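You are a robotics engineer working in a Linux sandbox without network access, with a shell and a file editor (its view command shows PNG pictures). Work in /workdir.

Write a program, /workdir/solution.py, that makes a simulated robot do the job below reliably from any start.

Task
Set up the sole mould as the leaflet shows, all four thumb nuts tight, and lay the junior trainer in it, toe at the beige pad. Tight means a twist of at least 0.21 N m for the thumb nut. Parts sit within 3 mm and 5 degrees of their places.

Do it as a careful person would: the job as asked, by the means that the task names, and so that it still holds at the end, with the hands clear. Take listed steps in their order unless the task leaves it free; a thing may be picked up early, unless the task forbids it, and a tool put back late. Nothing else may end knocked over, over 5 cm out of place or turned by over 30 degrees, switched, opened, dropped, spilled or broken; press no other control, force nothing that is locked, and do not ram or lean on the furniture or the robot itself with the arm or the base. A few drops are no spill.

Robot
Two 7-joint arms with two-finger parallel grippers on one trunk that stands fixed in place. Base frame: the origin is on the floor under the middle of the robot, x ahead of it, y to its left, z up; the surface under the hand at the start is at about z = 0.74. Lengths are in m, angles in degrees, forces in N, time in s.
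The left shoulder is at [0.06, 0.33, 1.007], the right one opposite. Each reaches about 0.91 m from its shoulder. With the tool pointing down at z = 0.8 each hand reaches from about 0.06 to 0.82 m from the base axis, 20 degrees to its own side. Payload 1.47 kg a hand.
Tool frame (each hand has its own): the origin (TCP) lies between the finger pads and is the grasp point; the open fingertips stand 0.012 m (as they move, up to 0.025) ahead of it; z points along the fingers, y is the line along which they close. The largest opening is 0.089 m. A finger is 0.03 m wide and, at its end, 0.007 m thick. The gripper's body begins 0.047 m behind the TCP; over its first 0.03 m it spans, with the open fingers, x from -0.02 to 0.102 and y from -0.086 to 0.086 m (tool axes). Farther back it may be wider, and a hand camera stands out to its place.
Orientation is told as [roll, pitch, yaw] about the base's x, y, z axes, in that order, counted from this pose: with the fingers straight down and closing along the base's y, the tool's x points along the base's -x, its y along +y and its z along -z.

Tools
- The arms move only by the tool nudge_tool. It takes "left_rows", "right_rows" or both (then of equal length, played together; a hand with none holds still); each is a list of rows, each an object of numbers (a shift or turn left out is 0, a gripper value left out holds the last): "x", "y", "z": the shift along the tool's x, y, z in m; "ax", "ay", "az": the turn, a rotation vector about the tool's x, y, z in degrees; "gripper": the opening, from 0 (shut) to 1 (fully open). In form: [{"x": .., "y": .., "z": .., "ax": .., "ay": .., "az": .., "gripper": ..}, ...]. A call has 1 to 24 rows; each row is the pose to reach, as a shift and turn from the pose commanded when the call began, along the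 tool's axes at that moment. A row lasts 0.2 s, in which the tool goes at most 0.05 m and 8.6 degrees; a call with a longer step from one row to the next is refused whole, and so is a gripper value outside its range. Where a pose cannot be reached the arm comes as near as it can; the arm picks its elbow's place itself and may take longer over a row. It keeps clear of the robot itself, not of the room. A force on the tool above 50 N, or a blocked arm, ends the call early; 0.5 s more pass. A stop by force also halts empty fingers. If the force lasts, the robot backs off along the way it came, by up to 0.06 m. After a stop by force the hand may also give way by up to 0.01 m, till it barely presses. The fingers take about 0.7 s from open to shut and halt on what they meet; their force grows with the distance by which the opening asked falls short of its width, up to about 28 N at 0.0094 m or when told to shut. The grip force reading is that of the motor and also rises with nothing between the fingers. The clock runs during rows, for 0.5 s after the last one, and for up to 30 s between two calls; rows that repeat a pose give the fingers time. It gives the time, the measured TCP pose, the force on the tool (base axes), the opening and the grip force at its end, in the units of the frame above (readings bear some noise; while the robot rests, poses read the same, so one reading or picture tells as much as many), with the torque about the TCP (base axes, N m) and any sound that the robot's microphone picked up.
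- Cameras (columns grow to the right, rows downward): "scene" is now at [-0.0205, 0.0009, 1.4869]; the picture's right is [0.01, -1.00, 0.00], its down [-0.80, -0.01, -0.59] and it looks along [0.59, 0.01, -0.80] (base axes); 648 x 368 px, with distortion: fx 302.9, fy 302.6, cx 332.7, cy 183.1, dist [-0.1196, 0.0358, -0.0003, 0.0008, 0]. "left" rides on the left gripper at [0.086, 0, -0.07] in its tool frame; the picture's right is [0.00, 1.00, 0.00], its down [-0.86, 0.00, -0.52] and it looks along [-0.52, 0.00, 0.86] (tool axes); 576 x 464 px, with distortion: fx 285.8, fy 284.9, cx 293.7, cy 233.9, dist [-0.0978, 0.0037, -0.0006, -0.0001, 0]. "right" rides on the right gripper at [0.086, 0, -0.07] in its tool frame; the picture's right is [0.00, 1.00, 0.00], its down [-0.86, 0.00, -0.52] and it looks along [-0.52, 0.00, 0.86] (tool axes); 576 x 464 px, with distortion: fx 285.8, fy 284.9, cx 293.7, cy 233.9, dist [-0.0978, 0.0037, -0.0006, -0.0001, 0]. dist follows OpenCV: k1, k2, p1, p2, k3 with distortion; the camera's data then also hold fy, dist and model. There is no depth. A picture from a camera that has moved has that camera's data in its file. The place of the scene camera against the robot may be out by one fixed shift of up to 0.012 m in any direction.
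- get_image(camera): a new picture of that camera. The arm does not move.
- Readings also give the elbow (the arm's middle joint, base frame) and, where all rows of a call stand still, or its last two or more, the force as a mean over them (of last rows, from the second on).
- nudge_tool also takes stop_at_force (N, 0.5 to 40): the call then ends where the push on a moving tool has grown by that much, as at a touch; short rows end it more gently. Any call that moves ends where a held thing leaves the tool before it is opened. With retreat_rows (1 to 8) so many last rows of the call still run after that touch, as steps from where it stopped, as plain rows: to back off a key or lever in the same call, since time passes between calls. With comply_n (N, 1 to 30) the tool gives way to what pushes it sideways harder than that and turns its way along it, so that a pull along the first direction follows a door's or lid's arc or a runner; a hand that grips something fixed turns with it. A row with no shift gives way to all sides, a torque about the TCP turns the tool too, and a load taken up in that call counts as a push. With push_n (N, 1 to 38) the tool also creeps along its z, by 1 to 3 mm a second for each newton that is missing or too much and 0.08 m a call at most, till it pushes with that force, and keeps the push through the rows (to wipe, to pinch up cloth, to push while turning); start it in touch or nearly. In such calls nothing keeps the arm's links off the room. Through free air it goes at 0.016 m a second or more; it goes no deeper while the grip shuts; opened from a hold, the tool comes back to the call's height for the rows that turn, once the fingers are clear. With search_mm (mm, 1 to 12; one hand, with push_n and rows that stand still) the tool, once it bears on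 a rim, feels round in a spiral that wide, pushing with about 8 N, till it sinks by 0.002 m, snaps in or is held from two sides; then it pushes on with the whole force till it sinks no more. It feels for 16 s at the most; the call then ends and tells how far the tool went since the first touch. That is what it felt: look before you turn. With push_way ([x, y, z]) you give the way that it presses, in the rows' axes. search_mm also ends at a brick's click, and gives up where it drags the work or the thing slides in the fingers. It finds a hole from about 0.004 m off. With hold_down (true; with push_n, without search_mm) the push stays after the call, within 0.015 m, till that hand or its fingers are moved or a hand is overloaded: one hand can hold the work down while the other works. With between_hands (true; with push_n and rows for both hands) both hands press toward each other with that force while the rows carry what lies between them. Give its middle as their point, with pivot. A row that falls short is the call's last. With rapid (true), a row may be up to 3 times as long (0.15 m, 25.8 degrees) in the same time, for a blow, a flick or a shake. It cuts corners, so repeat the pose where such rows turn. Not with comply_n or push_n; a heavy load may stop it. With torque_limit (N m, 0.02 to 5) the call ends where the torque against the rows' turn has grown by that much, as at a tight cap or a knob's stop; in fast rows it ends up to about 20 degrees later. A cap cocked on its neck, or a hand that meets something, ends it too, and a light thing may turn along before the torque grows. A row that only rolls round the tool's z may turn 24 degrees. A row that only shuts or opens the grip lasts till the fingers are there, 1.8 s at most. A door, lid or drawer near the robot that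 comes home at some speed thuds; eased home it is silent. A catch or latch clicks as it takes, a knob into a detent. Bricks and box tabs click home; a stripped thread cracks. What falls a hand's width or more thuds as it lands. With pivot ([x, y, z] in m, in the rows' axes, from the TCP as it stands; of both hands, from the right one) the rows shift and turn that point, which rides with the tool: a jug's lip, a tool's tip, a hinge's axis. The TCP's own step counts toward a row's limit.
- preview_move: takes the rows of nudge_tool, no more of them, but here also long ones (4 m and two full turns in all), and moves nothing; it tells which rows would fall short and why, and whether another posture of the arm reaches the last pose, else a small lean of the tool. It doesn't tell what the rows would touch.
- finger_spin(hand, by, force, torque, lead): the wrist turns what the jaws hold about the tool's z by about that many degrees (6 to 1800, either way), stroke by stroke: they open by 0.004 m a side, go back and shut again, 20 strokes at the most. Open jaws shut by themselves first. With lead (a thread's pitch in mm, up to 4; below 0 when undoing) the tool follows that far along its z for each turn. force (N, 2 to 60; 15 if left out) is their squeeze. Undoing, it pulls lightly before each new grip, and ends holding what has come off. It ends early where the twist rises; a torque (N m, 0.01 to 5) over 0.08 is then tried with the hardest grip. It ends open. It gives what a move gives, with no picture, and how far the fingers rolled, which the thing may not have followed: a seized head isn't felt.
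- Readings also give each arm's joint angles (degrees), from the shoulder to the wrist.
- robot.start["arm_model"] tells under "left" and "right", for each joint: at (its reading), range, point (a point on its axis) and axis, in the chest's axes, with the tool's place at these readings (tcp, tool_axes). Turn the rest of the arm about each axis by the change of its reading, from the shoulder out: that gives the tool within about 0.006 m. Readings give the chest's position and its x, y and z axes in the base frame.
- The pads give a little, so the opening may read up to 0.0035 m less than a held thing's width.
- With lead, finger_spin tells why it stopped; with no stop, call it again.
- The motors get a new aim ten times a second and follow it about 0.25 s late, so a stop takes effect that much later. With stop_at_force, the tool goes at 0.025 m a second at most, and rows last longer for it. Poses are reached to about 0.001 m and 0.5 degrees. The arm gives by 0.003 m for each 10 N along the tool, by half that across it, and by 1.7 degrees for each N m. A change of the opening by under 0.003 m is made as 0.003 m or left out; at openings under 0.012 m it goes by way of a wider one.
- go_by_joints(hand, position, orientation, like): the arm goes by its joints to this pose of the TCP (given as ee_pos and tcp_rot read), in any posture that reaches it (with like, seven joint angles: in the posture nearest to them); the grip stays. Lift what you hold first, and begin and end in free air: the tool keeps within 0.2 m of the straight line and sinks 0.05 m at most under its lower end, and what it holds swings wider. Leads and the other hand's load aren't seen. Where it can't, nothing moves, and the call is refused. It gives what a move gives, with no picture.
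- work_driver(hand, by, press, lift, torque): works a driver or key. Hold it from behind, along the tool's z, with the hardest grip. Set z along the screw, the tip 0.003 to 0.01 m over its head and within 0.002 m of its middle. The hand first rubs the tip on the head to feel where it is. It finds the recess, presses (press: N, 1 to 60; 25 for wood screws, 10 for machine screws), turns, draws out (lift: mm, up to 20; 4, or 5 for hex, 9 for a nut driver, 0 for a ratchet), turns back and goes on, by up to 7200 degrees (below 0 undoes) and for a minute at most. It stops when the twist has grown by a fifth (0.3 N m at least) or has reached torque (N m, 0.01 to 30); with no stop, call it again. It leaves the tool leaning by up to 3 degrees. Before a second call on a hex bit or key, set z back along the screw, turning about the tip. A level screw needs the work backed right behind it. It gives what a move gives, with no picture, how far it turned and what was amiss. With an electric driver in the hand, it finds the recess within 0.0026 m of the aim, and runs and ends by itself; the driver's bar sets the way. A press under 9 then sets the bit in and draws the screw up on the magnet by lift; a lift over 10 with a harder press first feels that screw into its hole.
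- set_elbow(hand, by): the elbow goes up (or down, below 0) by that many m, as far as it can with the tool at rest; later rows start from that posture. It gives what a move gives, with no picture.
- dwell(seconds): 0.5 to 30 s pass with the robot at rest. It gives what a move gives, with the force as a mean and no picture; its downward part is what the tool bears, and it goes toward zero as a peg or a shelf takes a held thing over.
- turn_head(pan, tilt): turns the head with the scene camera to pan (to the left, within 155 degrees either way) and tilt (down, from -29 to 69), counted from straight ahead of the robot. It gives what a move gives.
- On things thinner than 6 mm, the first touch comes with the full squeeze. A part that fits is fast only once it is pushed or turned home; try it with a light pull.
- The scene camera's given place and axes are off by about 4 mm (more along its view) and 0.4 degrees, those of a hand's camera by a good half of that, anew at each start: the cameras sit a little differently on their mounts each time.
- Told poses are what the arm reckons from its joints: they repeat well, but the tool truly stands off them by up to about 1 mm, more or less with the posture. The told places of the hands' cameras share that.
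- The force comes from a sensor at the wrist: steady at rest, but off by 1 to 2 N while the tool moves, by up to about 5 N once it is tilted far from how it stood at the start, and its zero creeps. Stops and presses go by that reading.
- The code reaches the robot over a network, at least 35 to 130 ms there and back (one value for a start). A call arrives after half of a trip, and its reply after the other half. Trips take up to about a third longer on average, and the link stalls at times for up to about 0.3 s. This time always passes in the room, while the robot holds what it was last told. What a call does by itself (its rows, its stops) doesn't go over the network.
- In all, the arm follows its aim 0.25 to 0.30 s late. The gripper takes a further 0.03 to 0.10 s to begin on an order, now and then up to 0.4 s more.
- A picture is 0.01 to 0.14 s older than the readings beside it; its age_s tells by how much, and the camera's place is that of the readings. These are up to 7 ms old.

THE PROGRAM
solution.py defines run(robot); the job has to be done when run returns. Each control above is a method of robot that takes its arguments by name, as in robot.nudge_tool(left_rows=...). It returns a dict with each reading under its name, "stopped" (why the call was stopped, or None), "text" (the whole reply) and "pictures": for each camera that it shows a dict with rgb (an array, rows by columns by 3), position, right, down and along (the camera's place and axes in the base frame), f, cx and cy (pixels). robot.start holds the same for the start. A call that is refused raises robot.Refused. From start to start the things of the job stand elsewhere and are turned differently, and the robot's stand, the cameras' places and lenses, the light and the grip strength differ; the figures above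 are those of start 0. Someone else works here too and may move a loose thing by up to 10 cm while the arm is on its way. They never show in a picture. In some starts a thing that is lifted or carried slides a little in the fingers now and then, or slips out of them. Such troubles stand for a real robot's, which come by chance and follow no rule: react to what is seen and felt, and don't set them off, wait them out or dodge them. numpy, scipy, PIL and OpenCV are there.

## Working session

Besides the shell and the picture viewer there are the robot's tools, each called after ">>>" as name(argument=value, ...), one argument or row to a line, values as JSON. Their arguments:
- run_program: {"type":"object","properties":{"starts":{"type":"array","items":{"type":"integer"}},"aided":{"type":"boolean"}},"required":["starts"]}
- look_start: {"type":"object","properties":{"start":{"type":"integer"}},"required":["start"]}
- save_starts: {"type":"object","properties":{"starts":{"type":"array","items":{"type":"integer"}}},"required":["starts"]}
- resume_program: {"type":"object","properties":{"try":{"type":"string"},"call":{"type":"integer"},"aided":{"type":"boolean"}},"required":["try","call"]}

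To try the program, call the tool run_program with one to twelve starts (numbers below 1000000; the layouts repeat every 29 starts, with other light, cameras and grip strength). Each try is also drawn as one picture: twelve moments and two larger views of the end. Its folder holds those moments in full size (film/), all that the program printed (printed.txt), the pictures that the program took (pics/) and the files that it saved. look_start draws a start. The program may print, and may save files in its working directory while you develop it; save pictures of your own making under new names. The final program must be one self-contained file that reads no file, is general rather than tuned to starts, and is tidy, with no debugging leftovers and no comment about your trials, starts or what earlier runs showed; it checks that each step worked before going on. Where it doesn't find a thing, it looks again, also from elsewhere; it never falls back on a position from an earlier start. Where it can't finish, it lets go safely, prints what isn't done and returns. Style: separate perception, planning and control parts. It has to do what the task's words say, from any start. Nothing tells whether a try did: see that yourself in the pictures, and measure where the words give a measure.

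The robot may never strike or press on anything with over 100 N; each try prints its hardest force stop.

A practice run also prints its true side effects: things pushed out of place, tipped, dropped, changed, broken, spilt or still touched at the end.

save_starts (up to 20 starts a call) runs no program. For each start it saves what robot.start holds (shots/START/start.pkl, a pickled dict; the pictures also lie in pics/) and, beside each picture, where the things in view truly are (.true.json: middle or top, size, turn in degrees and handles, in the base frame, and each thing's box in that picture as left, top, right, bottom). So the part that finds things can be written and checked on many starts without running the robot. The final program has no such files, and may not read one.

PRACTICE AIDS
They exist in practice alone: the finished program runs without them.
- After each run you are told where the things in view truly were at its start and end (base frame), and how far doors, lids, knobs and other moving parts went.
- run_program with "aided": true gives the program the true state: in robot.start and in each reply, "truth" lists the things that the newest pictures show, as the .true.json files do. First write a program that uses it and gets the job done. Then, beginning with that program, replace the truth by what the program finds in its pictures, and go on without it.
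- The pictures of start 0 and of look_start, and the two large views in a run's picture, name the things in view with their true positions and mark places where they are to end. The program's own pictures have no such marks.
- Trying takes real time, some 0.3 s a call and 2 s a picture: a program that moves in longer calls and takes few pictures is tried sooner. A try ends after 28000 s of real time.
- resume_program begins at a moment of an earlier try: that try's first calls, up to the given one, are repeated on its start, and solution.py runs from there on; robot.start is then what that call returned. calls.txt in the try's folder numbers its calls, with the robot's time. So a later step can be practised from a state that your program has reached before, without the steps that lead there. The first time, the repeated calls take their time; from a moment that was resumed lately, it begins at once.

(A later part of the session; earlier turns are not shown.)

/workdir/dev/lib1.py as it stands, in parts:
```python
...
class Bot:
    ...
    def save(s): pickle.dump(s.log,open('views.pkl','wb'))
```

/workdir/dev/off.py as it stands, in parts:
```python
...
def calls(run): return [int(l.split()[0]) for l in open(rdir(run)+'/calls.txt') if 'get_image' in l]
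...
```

>>> run_program(
  starts=[253,236,237,238,239,240,241,242,243,244,245,246],
)

```text
start 253: the program ran to its end; ended at 1144 s after 635 calls; force stops 0; side effects: none; picture: runs/037_start253/film.png
truly, at the start (base frame, m): brown sole pad middle [0.484, -0.399, 0.745], turned -79.0 degrees; wall block middle [0.764, -0.251, 0.752], turned 165.0 degrees; wall block middle [0.69, 0.058, 0.752], turned -169.0 degrees; wall block middle [0.763, -0.128, 0.752], turned 40.0 degrees; wall block middle [0.895, 0.331, 0.752], turned 133.0 degrees; wall block middle [0.583, 0.418, 0.752], turned -119.0 degrees; wall block middle [0.69, 0.197, 0.752], turned 158.0 degrees; slotted cover middle [0.614, -0.228, 0.744], turned -91.0 degrees; slotted cover middle [0.625, -0.301, 0.744], turned -86.0 degrees; yellow side pad middle [0.415, -0.245, 0.765], turned -80.0 degrees; yellow side pad middle [0.443, -0.302, 0.765], turned -83.0 degrees; grey heel pad middle [0.447, 0.132, 0.761], turned -11.0 degrees; beige toe pad middle [0.592, 0.127, 0.761], turned -96.0 degrees; heel clamp plate middle [0.423, 0.343, 0.752], turned -64.0 degrees; toe clamp plate middle [0.826, 0.219, 0.743], turned -23.0 degrees; junior trainer middle [0.545, -0.543, 0.791], turned -107.0 degrees
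truly, at the end (base frame, m): brown sole pad middle [0.554, -0.09, 0.763], turned -90.0 degrees; wall block middle [0.597, -0.172, 0.77], turned 90.0 degrees; wall block middle [0.597, -0.009, 0.77], turned -90.0 degrees; wall block middle [0.513, -0.01, 0.77], turned 90.0 degrees; wall block middle [0.513, -0.171, 0.77], turned 90.0 degrees; wall block middle [0.554, -0.009, 0.77], turned -90.0 degrees; wall block middle [0.555, -0.171, 0.77], turned 90.0 degrees; slotted cover middle [0.554, -0.009, 0.786], turned -90.0 degrees; slotted cover middle [0.555, -0.171, 0.786], turned -90.0 degrees; yellow side pad middle [0.556, -0.144, 0.783], turned -90.0 degrees; yellow side pad middle [0.554, -0.036, 0.783], turned -90.0 degrees; grey heel pad middle [0.435, -0.089, 0.779], turned -90.0 degrees; beige toe pad middle [0.676, -0.09, 0.779], turned -90.0 degrees; heel clamp plate middle [0.433, -0.09, 0.803], turned -90.0 degrees; toe clamp plate middle [0.676, -0.09, 0.803], turned -90.0 degrees; junior trainer middle [0.556, -0.09, 0.819], turned -90.0 degrees
The mould is set up and the trainer lies in it.

start 236: the program ran to its end; ended at 1288 s after 674 calls; force stops 0; side effects: none; picture: runs/037_start236/film.png
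truly, at the start (base frame, m): brown sole pad middle [0.5, -0.302, 0.745], turned -83.0 degrees; wall block middle [0.832, 0.45, 0.752], turned 140.0 degrees; wall block middle [0.88, 0.304, 0.752], turned 54.0 degrees; wall block middle [0.596, 0.575, 0.752], turned 119.0 degrees; wall block middle [0.713, 0.213, 0.752], turned 58.0 degrees; wall block middle [0.757, 0.457, 0.752], turned -110.0 degrees; wall block middle [0.744, 0.29, 0.752], turned 143.0 degrees; slotted cover middle [0.668, -0.139, 0.744], turned -92.0 degrees; slotted cover middle [0.645, -0.202, 0.744], turned -92.0 degrees; yellow side pad middle [0.422, -0.134, 0.765], turned -102.0 degrees; yellow side pad middle [0.444, -0.19, 0.765], turned -93.0 degrees; grey heel pad middle [0.405, 0.237, 0.761], turned -161.0 degrees; beige toe pad middle [0.569, 0.219, 0.761], turned -47.0 degrees; heel clamp plate middle [0.392, 0.477, 0.743], turned -163.0 degrees; toe clamp plate middle [0.57, 0.416, 0.755], turned -65.0 degrees; junior trainer middle [0.568, -0.427, 0.791], turned -98.0 degrees
truly, at the end (base frame, m): brown sole pad middle [0.555, 0.011, 0.763], turned -90.0 degrees; wall block middle [0.513, -0.071, 0.77], turned 90.0 degrees; wall block middle [0.512, 0.09, 0.77], turned -90.0 degrees; wall block middle [0.554, 0.092, 0.77], turned 90.0 degrees; wall block middle [0.598, 0.091, 0.77], turned 90.0 degrees; wall block middle [0.597, -0.071, 0.77], turned -90.0 degrees; wall block middle [0.555, -0.071, 0.77], turned 90.0 degrees; slotted cover middle [0.556, 0.091, 0.786], turned -90.0 degrees; slotted cover middle [0.556, -0.071, 0.786], turned -90.0 degrees; yellow side pad middle [0.555, 0.064, 0.783], turned -90.0 degrees; yellow side pad middle [0.555, -0.044, 0.783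], turned -90.0 degrees; grey heel pad middle [0.434, 0.01, 0.779], turned -90.0 degrees; beige toe pad middle [0.676, 0.009, 0.779], turned -90.0 degrees; heel clamp plate middle [0.434, 0.011, 0.803], turned -90.0 degrees; toe clamp plate middle [0.676, 0.01, 0.803], turned -90.0 degrees; junior trainer middle [0.556, 0.009, 0.819], turned -90.0 degrees
The mould is set up and the trainer lies in it.

start 237: the program ran to its end; ended at 1158 s after 689 calls; force stops 0; side effects: none; picture: runs/037_start237/film.png
truly, at the start (base frame, m): brown sole pad middle [0.519, -0.376, 0.745], turned -91.0 degrees; wall block middle [0.71, 0.083, 0.752], turned 91.0 degrees; wall block middle [0.825, 0.301, 0.752], turned -152.0 degrees; wall block middle [0.622, 0.426, 0.752], turned 66.0 degrees; wall block middle [0.736, 0.457, 0.752], turned -159.0 degrees; wall block middle [0.73, 0.249, 0.752], turned 118.0 degrees; wall block middle [0.698, 0.317, 0.752], turned -80.0 degrees; slotted cover middle [0.62, -0.238, 0.744], turned -96.0 degrees; slotted cover middle [0.64, -0.301, 0.744], turned -89.0 degrees; yellow side pad middle [0.422, -0.262, 0.765], turned -93.0 degrees; yellow side pad middle [0.442, -0.304, 0.765], turned -90.0 degrees; grey heel pad middle [0.426, 0.131, 0.761], turned -29.0 degrees; beige toe pad middle [0.589, 0.113, 0.761], turned -72.0 degrees; heel clamp plate middle [0.424, 0.365, 0.751], turned 134.0 degrees; toe clamp plate middle [0.577, 0.3, 0.755], turned -87.0 degrees; junior trainer middle [0.598, -0.555, 0.791], turned -45.0 degrees
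truly, at the end (base frame, m): brown sole pad middle [0.555, -0.09, 0.763], turned -90.0 degrees; wall block middle [0.597, -0.009, 0.77], turned 91.0 degrees; wall block middle [0.513, -0.172, 0.77], turned -90.0 degrees; wall block middle [0.597, -0.171, 0.77], turned 90.0 degrees; wall block middle [0.512, -0.009, 0.77], turned 90.0 degrees; wall block middle [0.555, -0.172, 0.77], turned 90.0 degrees; wall block middle [0.555, -0.009, 0.77], turned -89.0 degrees; slotted cover middle [0.555, -0.009, 0.786], turned -90.0 degrees; slotted cover middle [0.555, -0.17, 0.786], turned -90.0 degrees; yellow side pad middle [0.555, -0.144, 0.783], turned -90.0 degrees; yellow side pad middle [0.554, -0.036, 0.783], turned -90.0 degrees; grey heel pad middle [0.434, -0.091, 0.779], turned -90.0 degrees; beige toe pad middle [0.676, -0.089, 0.779], turned -90.0 degrees; heel clamp plate middle [0.434, -0.09, 0.802], turned -90.0 degrees; toe clamp plate middle [0.676, -0.089, 0.803], turned -90.0 degrees; junior trainer middle [0.555, -0.09, 0.819], turned -90.0 degrees
The mould is set up and the trainer lies in it.

start 238: the program ran to its end; ended at 1219 s after 658 calls; force stops 0; side effects: none; picture: runs/037_start238/film.png
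truly, at the start (base frame, m): brown sole pad middle [0.495, -0.29, 0.745], turned -90.0 degrees; wall block middle [0.749, 0.178, 0.752], turned 4.0 degrees; wall block middle [0.732, 0.421, 0.752], turned 172.0 degrees; wall block middle [0.702, 0.485, 0.752], turned -46.0 degrees; wall block middle [0.711, 0.324, 0.752], turned -167.0 degrees; wall block middle [0.686, 0.169, 0.752], turned 138.0 degrees; wall block middle [0.687, 0.232, 0.752], turned 19.0 degrees; slotted cover middle [0.686, -0.14, 0.744], turned -87.0 degrees; slotted cover middle [0.69, -0.209, 0.744], turned -93.0 degrees; yellow side pad middle [0.415, -0.153, 0.765], turned -81.0 degrees; yellow side pad middle [0.517, -0.207, 0.765], turned -95.0 degrees; grey heel pad middle [0.414, 0.224, 0.761], turned -100.0 degrees; beige toe pad middle [0.583, 0.218, 0.761], turned -71.0 degrees; heel clamp plate middle [0.432, 0.417, 0.75], turned -18.0 degrees; toe clamp plate middle [0.595, 0.372, 0.755], turned -98.0 degrees; junior trainer middle [0.498, -0.47, 0.791], turned 146.0 degrees
truly, at the end (base frame, m): brown sole pad middle [0.555, 0.01, 0.763], turned -90.0 degrees; wall block middle [0.513, 0.091, 0.77], turned -90.0 degrees; wall block middle [0.597, 0.091, 0.77], turned 90.0 degrees; wall block middle [0.555, 0.091, 0.77], turned -90.0 degrees; wall block middle [0.512, -0.071, 0.77], turned 90.0 degrees; wall block middle [0.555, -0.071, 0.77], turned 90.0 degrees; wall block middle [0.597, -0.071, 0.77], turned 90.0 degrees; slotted cover middle [0.556, 0.091, 0.786], turned -90.0 degrees; slotted cover middle [0.556, -0.071, 0.786], turned -90.0 degrees; yellow side pad middle [0.556, 0.064, 0.783], turned -90.0 degrees; yellow side pad middle [0.556, -0.044, 0.783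], turned -90.0 degrees; grey heel pad middle [0.435, 0.01, 0.779], turned -90.0 degrees; beige toe pad middle [0.677, 0.011, 0.779], turned -90.0 degrees; heel clamp plate middle [0.435, 0.01, 0.803], turned -90.0 degrees; toe clamp plate middle [0.677, 0.01, 0.803], turned -90.0 degrees; junior trainer middle [0.555, 0.01, 0.819], turned -90.0 degrees
The mould is set up and the trainer lies in it.

start 239: the program ran to its end; ended at 1084 s after 640 calls; force stops 0; side effects: none; picture: runs/037_start239/film.png
truly, at the start (base frame, m): brown sole pad middle [0.474, -0.426, 0.745], turned -92.0 degrees; wall block middle [0.772, -0.119, 0.752], turned 123.0 degrees; wall block middle [0.627, 0.436, 0.752], turned -136.0 degrees; wall block middle [0.751, 0.215, 0.752], turned 164.0 degrees; wall block middle [0.74, 0.451, 0.752], turned -118.0 degrees; wall block middle [0.857, 0.234, 0.752], turned 160.0 degrees; wall block middle [0.737, 0.337, 0.752], turned -153.0 degrees; slotted cover middle [0.695, -0.247, 0.744], turned -85.0 degrees; slotted cover middle [0.614, -0.316, 0.744], turned -91.0 degrees; yellow side pad middle [0.429, -0.229, 0.765], turned -88.0 degrees; yellow side pad middle [0.438, -0.3, 0.765], turned -96.0 degrees; grey heel pad middle [0.436, 0.107, 0.761], turned 100.0 degrees; beige toe pad middle [0.576, 0.099, 0.761], turned -88.0 degrees; heel clamp plate middle [0.411, 0.307, 0.755], turned 163.0 degrees; toe clamp plate middle [0.576, 0.274, 0.755], turned -84.0 degrees; junior trainer middle [0.521, -0.559, 0.791], turned -103.0 degrees
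truly, at the end (base frame, m): brown sole pad middle [0.555, -0.09, 0.763], turned -90.0 degrees; wall block middle [0.597, -0.171, 0.77], turned 90.0 degrees; wall block middle [0.598, -0.01, 0.77], turned -90.0 degrees; wall block middle [0.555, -0.171, 0.77], turned 90.0 degrees; wall block middle [0.556, -0.009, 0.77], turned -90.0 degrees; wall block middle [0.513, -0.171, 0.77], turned 90.0 degrees; wall block middle [0.513, -0.009, 0.77], turned 90.0 degrees; slotted cover middle [0.555, -0.171, 0.786], turned -90.0 degrees; slotted cover middle [0.556, -0.009, 0.786], turned -90.0 degrees; yellow side pad middle [0.555, -0.144, 0.783], turned -90.0 degrees; yellow side pad middle [0.555, -0.036, 0.783], turned -90.0 degrees; grey heel pad middle [0.434, -0.09, 0.779], turned -90.0 degrees; beige toe pad middle [0.676, -0.091, 0.779], turned -90.0 degrees; heel clamp plate middle [0.433, -0.09, 0.803], turned -90.0 degrees; toe clamp plate middle [0.677, -0.09, 0.803], turned -90.0 degrees; junior trainer middle [0.556, -0.091, 0.819], turned -90.0 degrees
The mould is set up and the trainer lies in it.

start 240: the program ran to its end; ended at 1144 s after 665 calls; force stops 0; side effects: none; picture: runs/037_start240/film.png
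truly, at the start (base frame, m): brown sole pad middle [0.466, -0.172, 0.745], turned -88.0 degrees; wall block middle [0.8, 0.479, 0.752], turned 171.0 degrees; wall block middle [0.704, 0.268, 0.752], turned -108.0 degrees; wall block middle [0.741, 0.45, 0.752], turned 17.0 degrees; wall block middle [0.647, 0.304, 0.752], turned -64.0 degrees; wall block middle [0.828, 0.553, 0.752], turned 132.0 degrees; wall block middle [0.688, 0.389, 0.752], turned -141.0 degrees; slotted cover middle [0.773, 0.033, 0.744], turned 0.0 degrees; slotted cover middle [0.856, -0.292, 0.744], turned 156.0 degrees; yellow side pad middle [0.422, -0.034, 0.765], turned -82.0 degrees; yellow side pad middle [0.422, -0.097, 0.765], turned -94.0 degrees; grey heel pad middle [0.432, 0.326, 0.761], turned -89.0 degrees; beige toe pad middle [0.556, 0.307, 0.761], turned -87.0 degrees; heel clamp plate middle [0.578, 0.628, 0.743], turned 10.0 degrees; toe clamp plate middle [0.536, 0.486, 0.755], turned 80.0 degrees; junior trainer middle [0.521, -0.359, 0.791], turned -143.0 degrees
truly, at the end (base frame, m): brown sole pad middle [0.554, 0.11, 0.763], turned -90.0 degrees; wall block middle [0.513, 0.191, 0.77], turned 91.0 degrees; wall block middle [0.556, 0.19, 0.77], turned -90.0 degrees; wall block middle [0.514, 0.028, 0.77], turned -90.0 degrees; wall block middle [0.555, 0.028, 0.77], turned -90.0 degrees; wall block middle [0.597, 0.029, 0.77], turned 90.0 degrees; wall block middle [0.597, 0.19, 0.77], turned -90.0 degrees; slotted cover middle [0.554, 0.191, 0.786], turned -90.0 degrees; slotted cover middle [0.554, 0.029, 0.786], turned 90.0 degrees; yellow side pad middle [0.554, 0.164, 0.783], turned -90.0 degrees; yellow side pad middle [0.556, 0.056, 0.783], turned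 -90.0 degrees; grey heel pad middle [0.433, 0.109, 0.779], turned -90.0 degrees; beige toe pad middle [0.676, 0.109, 0.779], turned -90.0 degrees; heel clamp plate middle [0.434, 0.109, 0.803], turned -90.0 degrees; toe clamp plate middle [0.676, 0.109, 0.803], turned -90.0 degrees; junior trainer middle [0.555, 0.109, 0.819], turned -90.0 degrees
The mould is set up and the trainer lies in it.

start 241: the program ran to its end; ended at 1298 s after 723 calls; force stops 0; side effects: none; picture: runs/037_start241/film.png
truly, at the start (base frame, m): brown sole pad middle [0.529, -0.241, 0.745], turned -90.0 degrees; wall block middle [0.845, 0.367, 0.752], turned -175.0 degrees; wall block middle [0.746, 0.257, 0.752], turned 57.0 degrees; wall block middle [0.785, 0.2, 0.752], turned -110.0 degrees; wall block middle [0.751, 0.444, 0.752], turned 64.0 degrees; wall block middle [0.725, 0.582, 0.752], turned 161.0 degrees; wall block middle [0.601, 0.525, 0.752], turned -105.0 degrees; slotted cover middle [0.647, -0.086, 0.744], turned -91.0 degrees; slotted cover middle [0.723, -0.165, 0.744], turned -91.0 degrees; yellow side pad middle [0.466, -0.06, 0.765], turned 94.0 degrees; yellow side pad middle [0.471, -0.137, 0.765], turned -94.0 degrees; grey heel pad middle [0.442, 0.278, 0.761], turned -96.0 degrees; beige toe pad middle [0.602, 0.263, 0.761], turned -122.0 degrees; heel clamp plate middle [0.464, 0.439, 0.755], turned -93.0 degrees; toe clamp plate middle [0.604, 0.433, 0.755], turned -93.0 degrees; junior trainer middle [0.578, -0.41, 0.791], turned 178.0 degrees
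truly, at the end (base frame, m): brown sole pad middle [0.605, 0.06, 0.763], turned -90.0 degrees; wall block middle [0.563, -0.022, 0.77], turned 90.0 degrees; wall block middle [0.604, 0.141, 0.77], turned 90.0 degrees; wall block middle [0.647, 0.14, 0.77], turned -90.0 degrees; wall block middle [0.648, -0.022, 0.77], turned 90.0 degrees; wall block middle [0.605, -0.022, 0.77], turned 90.0 degrees; wall block middle [0.562, 0.141, 0.77], turned -90.0 degrees; slotted cover middle [0.606, 0.141, 0.786], turned -90.0 degrees; slotted cover middle [0.605, -0.021, 0.786], turned -90.0 degrees; yellow side pad middle [0.605, 0.006, 0.783], turned 90.0 degrees; yellow side pad middle [0.605, 0.114, 0.783], turned -90.0 degrees; grey heel pad middle [0.484, 0.06, 0.779], turned -90.0 degrees; beige toe pad middle [0.727, 0.06, 0.779], turned -90.0 degrees; heel clamp plate middle [0.485, 0.06, 0.803], turned -90.0 degrees; toe clamp plate middle [0.726, 0.061, 0.803], turned -90.0 degrees; junior trainer middle [0.607, 0.059, 0.819], turned -90.0 degrees
The mould is set up and the trainer lies in it.

start 242: the program ran to its end; ended at 946 s after 525 calls; force stops 0; side effects: none; picture: runs/037_start242/film.png
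truly, at the start (base frame, m): brown sole pad middle [0.507, -0.199, 0.745], turned -85.0 degrees; wall block middle [0.715, 0.284, 0.752], turned 61.0 degrees; wall block middle [0.743, 0.346, 0.752], turned -145.0 degrees; wall block middle [0.754, -0.039, 0.752], turned 112.0 degrees; wall block middle [0.753, 0.488, 0.752], turned 135.0 degrees; wall block middle [0.68, 0.449, 0.752], turned -65.0 degrees; wall block middle [0.855, 0.547, 0.752], turned -27.0 degrees; slotted cover middle [0.613, -0.049, 0.744], turned -91.0 degrees; slotted cover middle [0.632, -0.112, 0.744], turned -97.0 degrees; yellow side pad middle [0.402, -0.021, 0.765], turned -119.0 degrees; yellow side pad middle [0.439, -0.104, 0.765], turned -84.0 degrees; grey heel pad middle [0.411, 0.298, 0.761], turned -48.0 degrees; beige toe pad middle [0.563, 0.295, 0.761], turned -87.0 degrees; heel clamp plate middle [0.686, 0.589, 0.743], turned 88.0 degrees; toe clamp plate middle [0.556, 0.474, 0.752], turned 176.0 degrees; junior trainer middle [0.581, -0.329, 0.791], turned 98.0 degrees
truly, at the end (base frame, m): brown sole pad middle [0.555, 0.11, 0.763], turned -90.0 degrees; wall block middle [0.597, 0.191, 0.77], turned 90.0 degrees; wall block middle [0.513, 0.191, 0.77], turned -90.0 degrees; wall block middle [0.597, 0.029, 0.77], turned 90.0 degrees; wall block middle [0.555, 0.029, 0.77], turned 90.0 degrees; wall block middle [0.555, 0.191, 0.77], turned -90.0 degrees; wall block middle [0.513, 0.029, 0.77], turned -90.0 degrees; slotted cover middle [0.556, 0.029, 0.786], turned -90.0 degrees; slotted cover middle [0.554, 0.191, 0.786], turned -90.0 degrees; yellow side pad middle [0.555, 0.164, 0.783], turned -90.0 degrees; yellow side pad middle [0.555, 0.056, 0.783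], turned -90.0 degrees; grey heel pad middle [0.434, 0.11, 0.779], turned -90.0 degrees; beige toe pad middle [0.676, 0.111, 0.779], turned -90.0 degrees; heel clamp plate middle [0.434, 0.11, 0.803], turned -90.0 degrees; toe clamp plate middle [0.676, 0.111, 0.803], turned -90.0 degrees; junior trainer middle [0.581, -0.329, 0.791], turned 98.0 degrees
Stopped: a thumb nut could not be tightened.
Not done: junior trainer not in place, thumb nut not tight.

start 243: the program ran to its end; ended at 1105 s after 612 calls; force stops 0; side effects: none; picture: runs/037_start243/film.png
truly, at the start (base frame, m): brown sole pad middle [0.494, -0.294, 0.745], turned -93.0 degrees; wall block middle [0.699, 0.168, 0.752], turned -74.0 degrees; wall block middle [0.769, -0.116, 0.752], turned 86.0 degrees; wall block middle [0.787, 0.346, 0.752], turned -171.0 degrees; wall block middle [0.715, 0.239, 0.752], turned 96.0 degrees; wall block middle [0.859, 0.439, 0.752], turned 128.0 degrees; wall block middle [0.767, 0.211, 0.752], turned 163.0 degrees; slotted cover middle [0.612, -0.146, 0.744], turned -97.0 degrees; slotted cover middle [0.624, -0.22, 0.744], turned -89.0 degrees; yellow side pad middle [0.434, -0.144, 0.765], turned -96.0 degrees; yellow side pad middle [0.423, -0.199, 0.765], turned -89.0 degrees; grey heel pad middle [0.445, 0.221, 0.761], turned -83.0 degrees; beige toe pad middle [0.587, 0.224, 0.761], turned 94.0 degrees; heel clamp plate middle [0.451, 0.434, 0.752], turned -38.0 degrees; toe clamp plate middle [0.607, 0.449, 0.755], turned -60.0 degrees; junior trainer middle [0.492, -0.483, 0.791], turned 179.0 degrees
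truly, at the end (base frame, m): brown sole pad middle [0.555, 0.01, 0.763], turned -90.0 degrees; wall block middle [0.555, -0.071, 0.77], turned -90.0 degrees; wall block middle [0.597, -0.071, 0.77], turned 90.0 degrees; wall block middle [0.514, -0.071, 0.77], turned -90.0 degrees; wall block middle [0.554, 0.091, 0.77], turned 90.0 degrees; wall block middle [0.512, 0.091, 0.77], turned -90.0 degrees; wall block middle [0.596, 0.091, 0.77], turned 90.0 degrees; slotted cover middle [0.555, 0.091, 0.786], turned -90.0 degrees; slotted cover middle [0.555, -0.071, 0.786], turned -90.0 degrees; yellow side pad middle [0.555, -0.044, 0.783], turned -90.0 degrees; yellow side pad middle [0.555, 0.064, 0.783], turned -90.0 degrees; grey heel pad middle [0.434, 0.011, 0.779], turned -90.0 degrees; beige toe pad middle [0.675, 0.01, 0.779], turned -90.0 degrees; heel clamp plate middle [0.433, 0.009, 0.803], turned -90.0 degrees; toe clamp plate middle [0.675, 0.01, 0.803], turned -90.0 degrees; junior trainer middle [0.555, 0.01, 0.819], turned -90.0 degrees
The mould is set up and the trainer lies in it.

start 244: the program ran to its end; ended at 1094 s after 598 calls; force stops 0; side effects: none; picture: runs/037_start244/film.png
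truly, at the start (base frame, m): brown sole pad middle [0.479, -0.205, 0.745], turned -84.0 degrees; wall block middle [0.692, 0.488, 0.752], turned 140.0 degrees; wall block middle [0.836, 0.393, 0.752], turned 51.0 degrees; wall block middle [0.536, 0.594, 0.752], turned -2.0 degrees; wall block middle [0.74, 0.286, 0.752], turned -110.0 degrees; wall block middle [0.754, 0.625, 0.752], turned 56.0 degrees; wall block middle [0.628, 0.574, 0.752], turned -152.0 degrees; slotted cover middle [0.635, -0.054, 0.744], turned -90.0 degrees; slotted cover middle [0.765, 0.068, 0.744], turned -12.0 degrees; yellow side pad middle [0.418, -0.039, 0.765], turned -95.0 degrees; yellow side pad middle [0.435, -0.122, 0.765], turned 85.0 degrees; grey heel pad middle [0.425, 0.297, 0.761], turned -81.0 degrees; beige toe pad middle [0.628, 0.307, 0.761], turned -78.0 degrees; heel clamp plate middle [0.418, 0.473, 0.755], turned 166.0 degrees; toe clamp plate middle [0.563, 0.47, 0.755], turned -90.0 degrees; junior trainer middle [0.512, -0.349, 0.791], turned 76.0 degrees
truly, at the end (base frame, m): brown sole pad middle [0.555, 0.11, 0.763], turned -90.0 degrees; wall block middle [0.555, 0.029, 0.77], turned 90.0 degrees; wall block middle [0.597, 0.029, 0.77], turned 90.0 degrees; wall block middle [0.555, 0.191, 0.77], turned -89.0 degrees; wall block middle [0.597, 0.19, 0.77], turned -90.0 degrees; wall block middle [0.513, 0.191, 0.77], turned -90.0 degrees; wall block middle [0.513, 0.029, 0.77], turned 90.0 degrees; slotted cover middle [0.555, 0.028, 0.786], turned -90.0 degrees; slotted cover middle [0.556, 0.191, 0.786], turned 90.0 degrees; yellow side pad middle [0.555, 0.055, 0.783], turned -90.0 degrees; yellow side pad middle [0.554, 0.164, 0.783], turned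 90.0 degrees; grey heel pad middle [0.435, 0.11, 0.779], turned -90.0 degrees; beige toe pad middle [0.676, 0.11, 0.779], turned -90.0 degrees; heel clamp plate middle [0.433, 0.11, 0.803], turned -90.0 degrees; toe clamp plate middle [0.676, 0.109, 0.803], turned -90.0 degrees; junior trainer middle [0.557, 0.111, 0.819], turned -90.0 degrees
The mould is set up and the trainer lies in it.

start 245: the program ran to its end; ended at 1755 s after 887 calls; force stops 0; side effects: none; picture: runs/037_start245/film.png
truly, at the start (base frame, m): brown sole pad middle [0.527, -0.249, 0.745], turned -90.0 degrees; wall block middle [0.78, 0.284, 0.752], turned 81.0 degrees; wall block middle [0.726, 0.305, 0.752], turned 84.0 degrees; wall block middle [0.518, 0.543, 0.752], turned -145.0 degrees; wall block middle [0.744, 0.212, 0.752], turned 123.0 degrees; wall block middle [0.767, 0.443, 0.752], turned -78.0 degrees; wall block middle [0.731, 0.502, 0.752], turned -76.0 degrees; slotted cover middle [0.671, -0.094, 0.744], turned -89.0 degrees; slotted cover middle [0.675, -0.159, 0.744], turned -88.0 degrees; yellow side pad middle [0.47, -0.083, 0.765], turned -100.0 degrees; yellow side pad middle [0.48, -0.149, 0.765], turned -85.0 degrees; grey heel pad middle [0.483, 0.246, 0.761], turned -89.0 degrees; beige toe pad middle [0.614, 0.267, 0.761], turned -89.0 degrees; heel clamp plate middle [0.467, 0.427, 0.755], turned -91.0 degrees; toe clamp plate middle [0.856, 0.54, 0.743], turned -170.0 degrees; junior trainer middle [0.577, -0.422, 0.791], turned 27.0 degrees
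truly, at the end (base frame, m): brown sole pad middle [0.605, 0.06, 0.763], turned -90.0 degrees; wall block middle [0.563, 0.141, 0.77], turned 90.0 degrees; wall block middle [0.647, 0.141, 0.77], turned 90.0 degrees; wall block middle [0.563, -0.021, 0.77], turned 90.0 degrees; wall block middle [0.605, -0.022, 0.77], turned 91.0 degrees; wall block middle [0.647, -0.021, 0.77], turned 90.0 degrees; wall block middle [0.605, 0.141, 0.77], turned -90.0 degrees; slotted cover middle [0.605, 0.141, 0.786], turned -90.0 degrees; slotted cover middle [0.605, -0.021, 0.786], turned -90.0 degrees; yellow side pad middle [0.605, 0.006, 0.783], turned -90.0 degrees; yellow side pad middle [0.605, 0.114, 0.783], turned -90.0 degrees; grey heel pad middle [0.483, 0.06, 0.779], turned -90.0 degrees; beige toe pad middle [0.726, 0.061, 0.779], turned -90.0 degrees; heel clamp plate middle [0.484, 0.059, 0.803], turned -91.0 degrees; toe clamp plate middle [0.726, 0.061, 0.803], turned -90.0 degrees; junior trainer middle [0.604, 0.061, 0.819], turned -90.0 degrees
The mould is set up and the trainer lies in it.

start 246: the program ran to its end; ended at 1177 s after 649 calls; force stops 0; side effects: none; picture: runs/037_start246/film.png
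truly, at the start (base frame, m): brown sole pad middle [0.488, -0.284, 0.745], turned -87.0 degrees; wall block middle [0.71, 0.432, 0.752], turned 140.0 degrees; wall block middle [0.679, 0.177, 0.752], turned -98.0 degrees; wall block middle [0.739, 0.161, 0.752], turned -142.0 degrees; wall block middle [0.761, 0.247, 0.752], turned -116.0 degrees; wall block middle [0.777, 0.479, 0.752], turned -97.0 degrees; wall block middle [0.703, 0.329, 0.752], turned -45.0 degrees; slotted cover middle [0.71, -0.149, 0.744], turned 80.0 degrees; slotted cover middle [0.627, -0.21, 0.744], turned -90.0 degrees; yellow side pad middle [0.446, -0.148, 0.765], turned -99.0 degrees; yellow side pad middle [0.422, -0.205, 0.765], turned -90.0 degrees; grey heel pad middle [0.405, 0.188, 0.761], turned -116.0 degrees; beige toe pad middle [0.582, 0.244, 0.761], turned -89.0 degrees; heel clamp plate middle [0.45, 0.356, 0.753], turned -2.0 degrees; toe clamp plate middle [0.577, 0.524, 0.743], turned -3.0 degrees; junior trainer middle [0.522, -0.424, 0.791], turned -67.0 degrees
truly, at the end (base frame, m): brown sole pad middle [0.556, 0.009, 0.763], turned -90.0 degrees; wall block middle [0.554, -0.071, 0.77], turned 90.0 degrees; wall block middle [0.555, 0.091, 0.77], turned -90.0 degrees; wall block middle [0.513, 0.09, 0.77], turned -89.0 degrees; wall block middle [0.513, -0.071, 0.77], turned -89.0 degrees; wall block middle [0.597, -0.071, 0.77], turned -90.0 degrees; wall block middle [0.597, 0.091, 0.77], turned -90.0 degrees; slotted cover middle [0.555, 0.091, 0.786], turned 90.0 degrees; slotted cover middle [0.555, -0.071, 0.786], turned -90.0 degrees; yellow side pad middle [0.555, -0.044, 0.783], turned -90.0 degrees; yellow side pad middle [0.555, 0.064,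 0.783], turned -90.0 degrees; grey heel pad middle [0.434, 0.01, 0.779], turned -90.0 degrees; beige toe pad middle [0.677, 0.01, 0.779], turned -90.0 degrees; heel clamp plate middle [0.434, 0.01, 0.802], turned -90.0 degrees; toe clamp plate middle [0.677, 0.01, 0.803], turned -90.0 degrees; junior trainer middle [0.555, 0.009, 0.819], turned -90.0 degrees
The mould is set up and the trainer lies in it.
```

```bash
cd /workdir; cp solution.py dev/solution_good_037.py; cp -r dev/parts dev/parts_037; python3 dev/seq.py 037_start242 | tail -26 | cut -c1-1500; ls runs/037_start242/film; sed -n '/^class Strokes/,$p' dev/parts/e_planner.py; grep -n "THREAD_\|NUT_DOWN\|STUD_TOP\|^NUT\b" dev/parts/b_models.py
```

```text
329 548s l [0.413, 0.023, 0.938] <- 1.1 1.5
331 552s l [0.476, 0.053, 1.043] <- 3.2
333 557s l [0.646, 0.071, 1.042] <- 5.0
335 562s l [0.546, 0.209, 1.043] <- 5.0
338 572s r [0.807, -0.167, 0.923] <- 5.9 4.3
340 575s r [0.807, -0.169, 0.864] <- 2.7
346 586s r [0.45, 0.215, 0.938] <- 1.7 2.1 1.4 1.5 4.4
349 589s r [0.451, 0.215, 0.912] <- 1.1 1.9
352 592s r [0.45, 0.214, 0.958] <- 1.1 1.5
354 598s r [0.824, -0.354, 0.922] <- 5.6
356 600s r [0.824, -0.353, 0.863] <- 2.2
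362 612s r [0.449, 0.154, 0.938] <- 1.0 2.2 1.3 2.2 4.7
365 615s r [0.451, 0.155, 0.913] <- 1.2 2.2
368 618s r [0.45, 0.155, 0.958] <- 1.1 1.5
370 622s r [0.828, -0.161, 0.946] <- 4.0
372 625s r [0.843, -0.155, 0.889] <- 2.7
378 635s r [0.742, 0.115, 0.964] <- 0.9 2.1 2.0 1.5 2.9
381 638s r [0.743, 0.113, 0.939] <- 1.1 1.8
384 641s r [0.742, 0.114, 0.984] <- 1.1 1.4
386 644s r [0.817, -0.227, 0.952] <- 3.3
388 646s r [0.841, -0.22, 0.896] <- 2.0
394 656s r [0.732, 0.179, 0.971] <- 0.9 2.1 1.3 1.4 3.9
403 666s r [0.732, 0.178, 0.951] <- 1.3 1.8 0.9 1.4 0.9 1.4 0.9 1.4
407 670s r [0.732, 0.177, 0.946] <- 0.9 0.9 2.1
410 673s r [0.732, 0.177, 0.991] <- 1.1 1.4
['5.7', '4.9', '2.1', '0.9', '0.8', '1.6', '3.9', '1.1', '3.6', '1.1', '3.4', '1.1', '3.5', '1.3', '4.0', '1.5', '3.6', '1.1', '3.9', '1.1', '3.4', '1.1', '3.5', '1.0', '3.6', '1.1', '3.5', '1.5', '3.5', '1.1', '4.0', '1.5', '3.4', '1.5', '3.9', '1.5', '3.5', '1.0', '1.4', '1.0', '1.2', '1.2', '2.0', '1.0', '0.9', '1.1', '4.9', '0.8', '1.5', '1.1', '1.0', '1.0', '1.3', '2.5', '2.1', '0.9', '0.9', '1.0', '3.5', '1.5', '3.6', '1.1', '3.5', '1.5', '3.5', '1.6', '3.8', '1.5', '3.5', '1.1', '4.9', '1.5', '3.4', '1.6', '3.5', '1.5', '3.5', '1.1', '3.9', '1.5', '3.4', '1.1', '4.3', '1.5', '3.4', '1.1', '4.3', '1.5', '3.6', '1.6', '4.6', '1.5', '3.5', '1.3', '3.8', '1.5', '3.5', '1.8', '4.3', '1.5', '3.4', '1.6', '4.3', '1.5', '3.5', '1.1', '4.7', '1.7', '3.7', '1.0', '4.3', '1.5', '1.3', '5.7', '1.7']
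00_0s.png
01_42s.png
02_76s.png
03_130s.png
04_166s.png
05_235s.png
06_291s.png
07_410s.png
08_513s.png
09_707s.png
10_830s.png
11_946s.png
class Strokes:
    """How a hand turns a nut: its grip, the heading at which a stroke begins, and the stroke's length."""
    hand: str
    grip: Grip
    heading: float
    length: float


def plan_strokes(scene, seat):
    """The strokes that run the nut in this seat down soonest, and the most upright ones for tightening it."""
    headings, plans = np.arange(360, -360, -15), []
    for hand, grip in itertools.product(HANDS, grips(NUT)[:len(LEANS)]):
        tools = np.array([scene.moulds[hand] @ seat.pose @ flat_pose(0, 0, 0, yaw) @ grip.pose for yaw in headings])
        free = np.isfinite(strain(hand, tools, 0.02)) & (np.abs(posture(hand, tools)[2]) < 145)
        if abs(grip.lean) > 40 or free.sum() < 10:
            continue
        for k in np.nonzero(free[:24])[0]:
            low = raised(tools[k], (NUT_DOWN - THREAD_START) * MM)
            free[k::24] = np.isfinite(put_room(scene, scene.fitted[seat], low, grip.width + 0.004))
        for first in range(24):
            length = min(30 * ((np.argmin(np.r_[free[first:], False]) - 1) // 2), 270)
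            if length >= 60:
                plans.append(Strokes(hand, grip, headings[first], length))
    plans.sort(key=lambda strokes: strokes.grip.cost + 240 / strokes.length)
    return plans and (plans[0], min(plans, key=lambda strokes: abs(strokes.grip.lean)))


267:NUT = Shape("thumb nut", "brass", 18, circle(0, 0, NUT_RADIUS), [circle(0, 0, 4.15)], symmetry=0,
305:STUD_TOP = 80.5
313:                     + [(circle(x, y, 2.9), STUD_TOP) for x, y in STUDS]),
316:                    + [(circle(x, y, 4), STUD_TOP) for x, y in STUDS]))
318:NUT_DOWN = 65           # a tight nut's underside
319:THREAD_START = 73       # where a nut rests before it is turned
320:THREAD_PITCH = 1.25 * MM
340:    seats(TOE_PAD, [(0, 121)], MOULD_FLOOR, STUD_TOP), seats(HEEL_PAD, [(0, -121)], MOULD_FLOOR, STUD_TOP),
341:    seats(TOE_PLATE, [(0, 121)], 60, STUD_TOP), seats(HEEL_PLATE, [(0, -121)], 59.5, STUD_TOP),
343:NUT_SEATS = seats(NUT, STUDS, THREAD_START, STUD_TOP)
```

View /workdir/runs/037_start242/film.png

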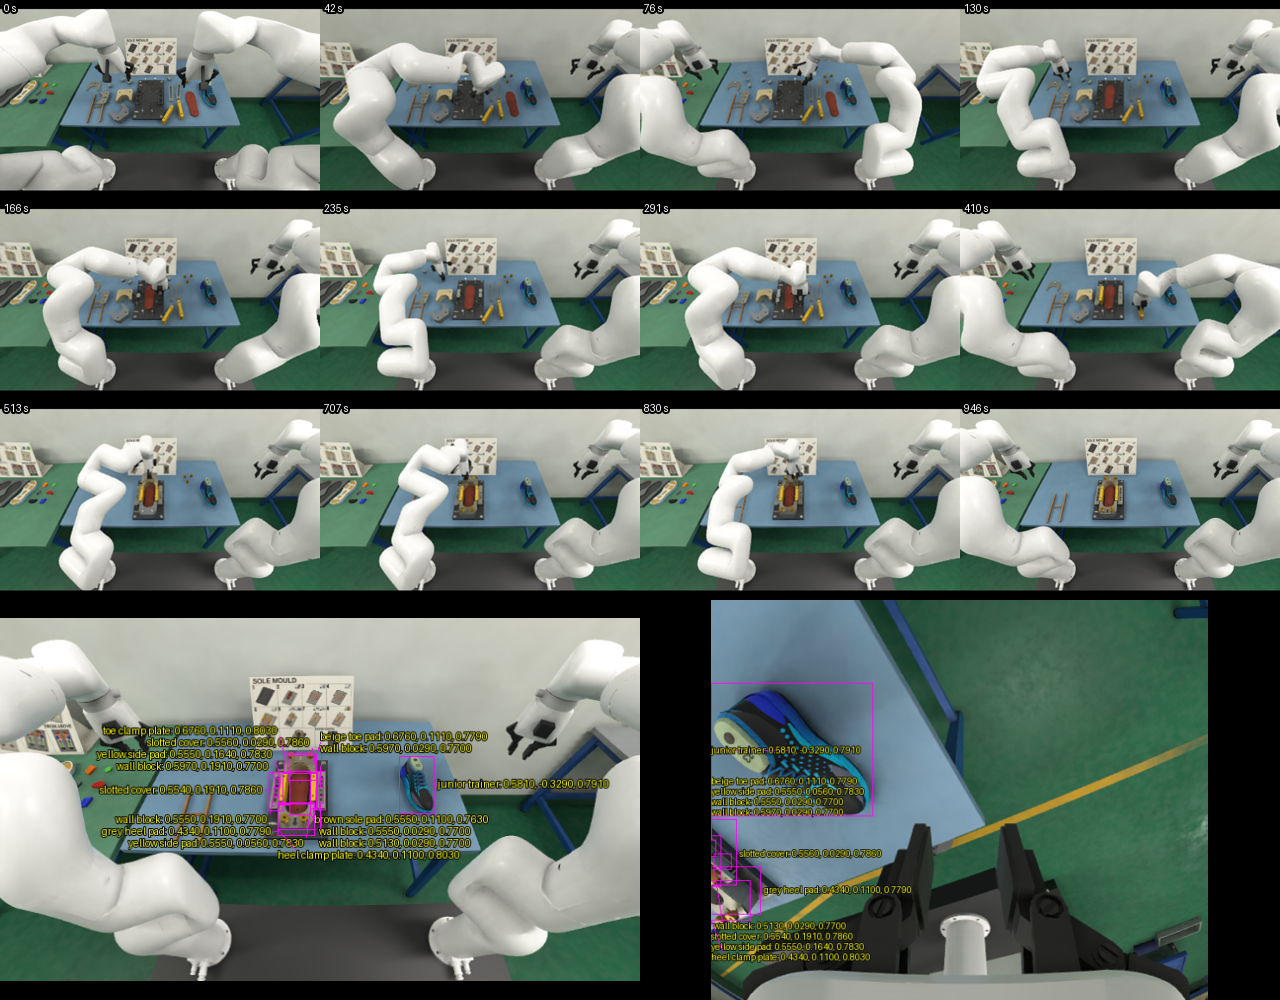

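```bash
cd /workdir; cat > dev/pm.py <<'E'
import sys,glob,os
from PIL import Image, ImageDraw
run=sys.argv[1]; sel=[int(a) for a in sys.argv[2].split(',')]
crop=tuple(int(a) for a in sys.argv[3].split(',')) if len(sys.argv)>3 else (0,0,576,464)
d='/workdir/runs/'+run
L=[l.split() for l in open(d+'/calls.txt')]
fs=sorted((f for f in glob.glob(f'{d}/pics/*.png') if '/000_' not in f),key=lambda f:int(os.path.basename(f).split('_')[0]))
P=dict(zip([int(l[0]) for l in L if l[3]=='get_image'],fs))
w=432; h=int(w*(crop[3]-crop[1])/(crop[2]-crop[0])); n=min(4,len(sel))
W=Image.new('RGB',(w*n,h*((len(sel)+n-1)//n)))
for i,c in enumerate(sel):
    im=Image.open(P[c]).convert('RGB').crop(crop).resize((w,h),Image.LANCZOS); ImageDraw.Draw(im).text((5,5),str(c),fill=(255,255,0))
    W.paste(im,(w*(i%n),h*(i//n)))
W.save('/workdir/tmp/pm.png')
E
python3 dev/pm.py 037_start242 378,381,384,388,394,403,407,410 170,170,410,410; grep -n "^STUDS" dev/parts/b_models.py; sed -n 262,270p dev/parts/b_models.py; sed -n '/^def descent/,/^@/p' dev/parts/e_planner.py; sed -n '/^def find_resting/,/^def /p' dev/parts/c_perception.py;  sed -n '/def fitted/,/def /p;/def review/,/^    def /p' dev/parts/d_*.py
```

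```text
301:STUDS = [(-37, 146), (37, 146), (-30, -148), (30, -148)]
TOE_PLATE = Shape("toe clamp plate", "steel", 6, horseshoe(TOE_BAY + 2, 47.3, 33, 44.7),
                  TOE_HOLES + [oblong(0, 26, 8.8, 28, 4.3)],
                  sites=horseshoe_sites(1, 47.3, -1.2, 20), tilts=True, give=3)
HEEL_PLATE = Shape("heel clamp plate", "steel", 6, horseshoe(HEEL_BAY + 2, 40, 21, 39.4) * (1, -1),
                   HEEL_HOLES + [KEYHOLE], sites=horseshoe_sites(-1, 40, -1.2, 20), tilts=True, give=3)
NUT = Shape("thumb nut", "brass", 18, circle(0, 0, NUT_RADIUS), [circle(0, 0, 4.15)], symmetry=0,
            sites=[Site(0, 0, 0, 40, 4)])
TRAINER = Lasted("junior trainer", "last", 100.3, oval(-57.8, 17.3, 37.4) + (0.6, 0), marks=TRAINER_MARKS,
                 bulk=[(TRAINER_SOLE, 52), (oval(-25, 29, 85), 72), (oval(-52, 23, 50) + (1.5, 0), 101)],
def descent(height, entry):
    """Heights on the way down into a seat: close together where the thing may touch."""
    heights = []
    while height > 0.0005:
        near = min(abs(height - entry), height) < 0.005
        height = max(height - (0.002 if near else 0.004), 0.0)
        heights.append(height)
    return heights


@dataclass
def find_resting(shape, pose, views):
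    """The thing, if it rests in this pose or within the play of a seat; otherwise None."""
    fit = fit_resting(shape, pose, views)
    near = np.linalg.norm(fit.place - pose[:3, 3]) < 0.003 and gap(fit.pose, pose)[1] < 4.5
    return fit if near and fit.support > FAIR_SUPPORT else None


def find_about(shape, pose, views):
```

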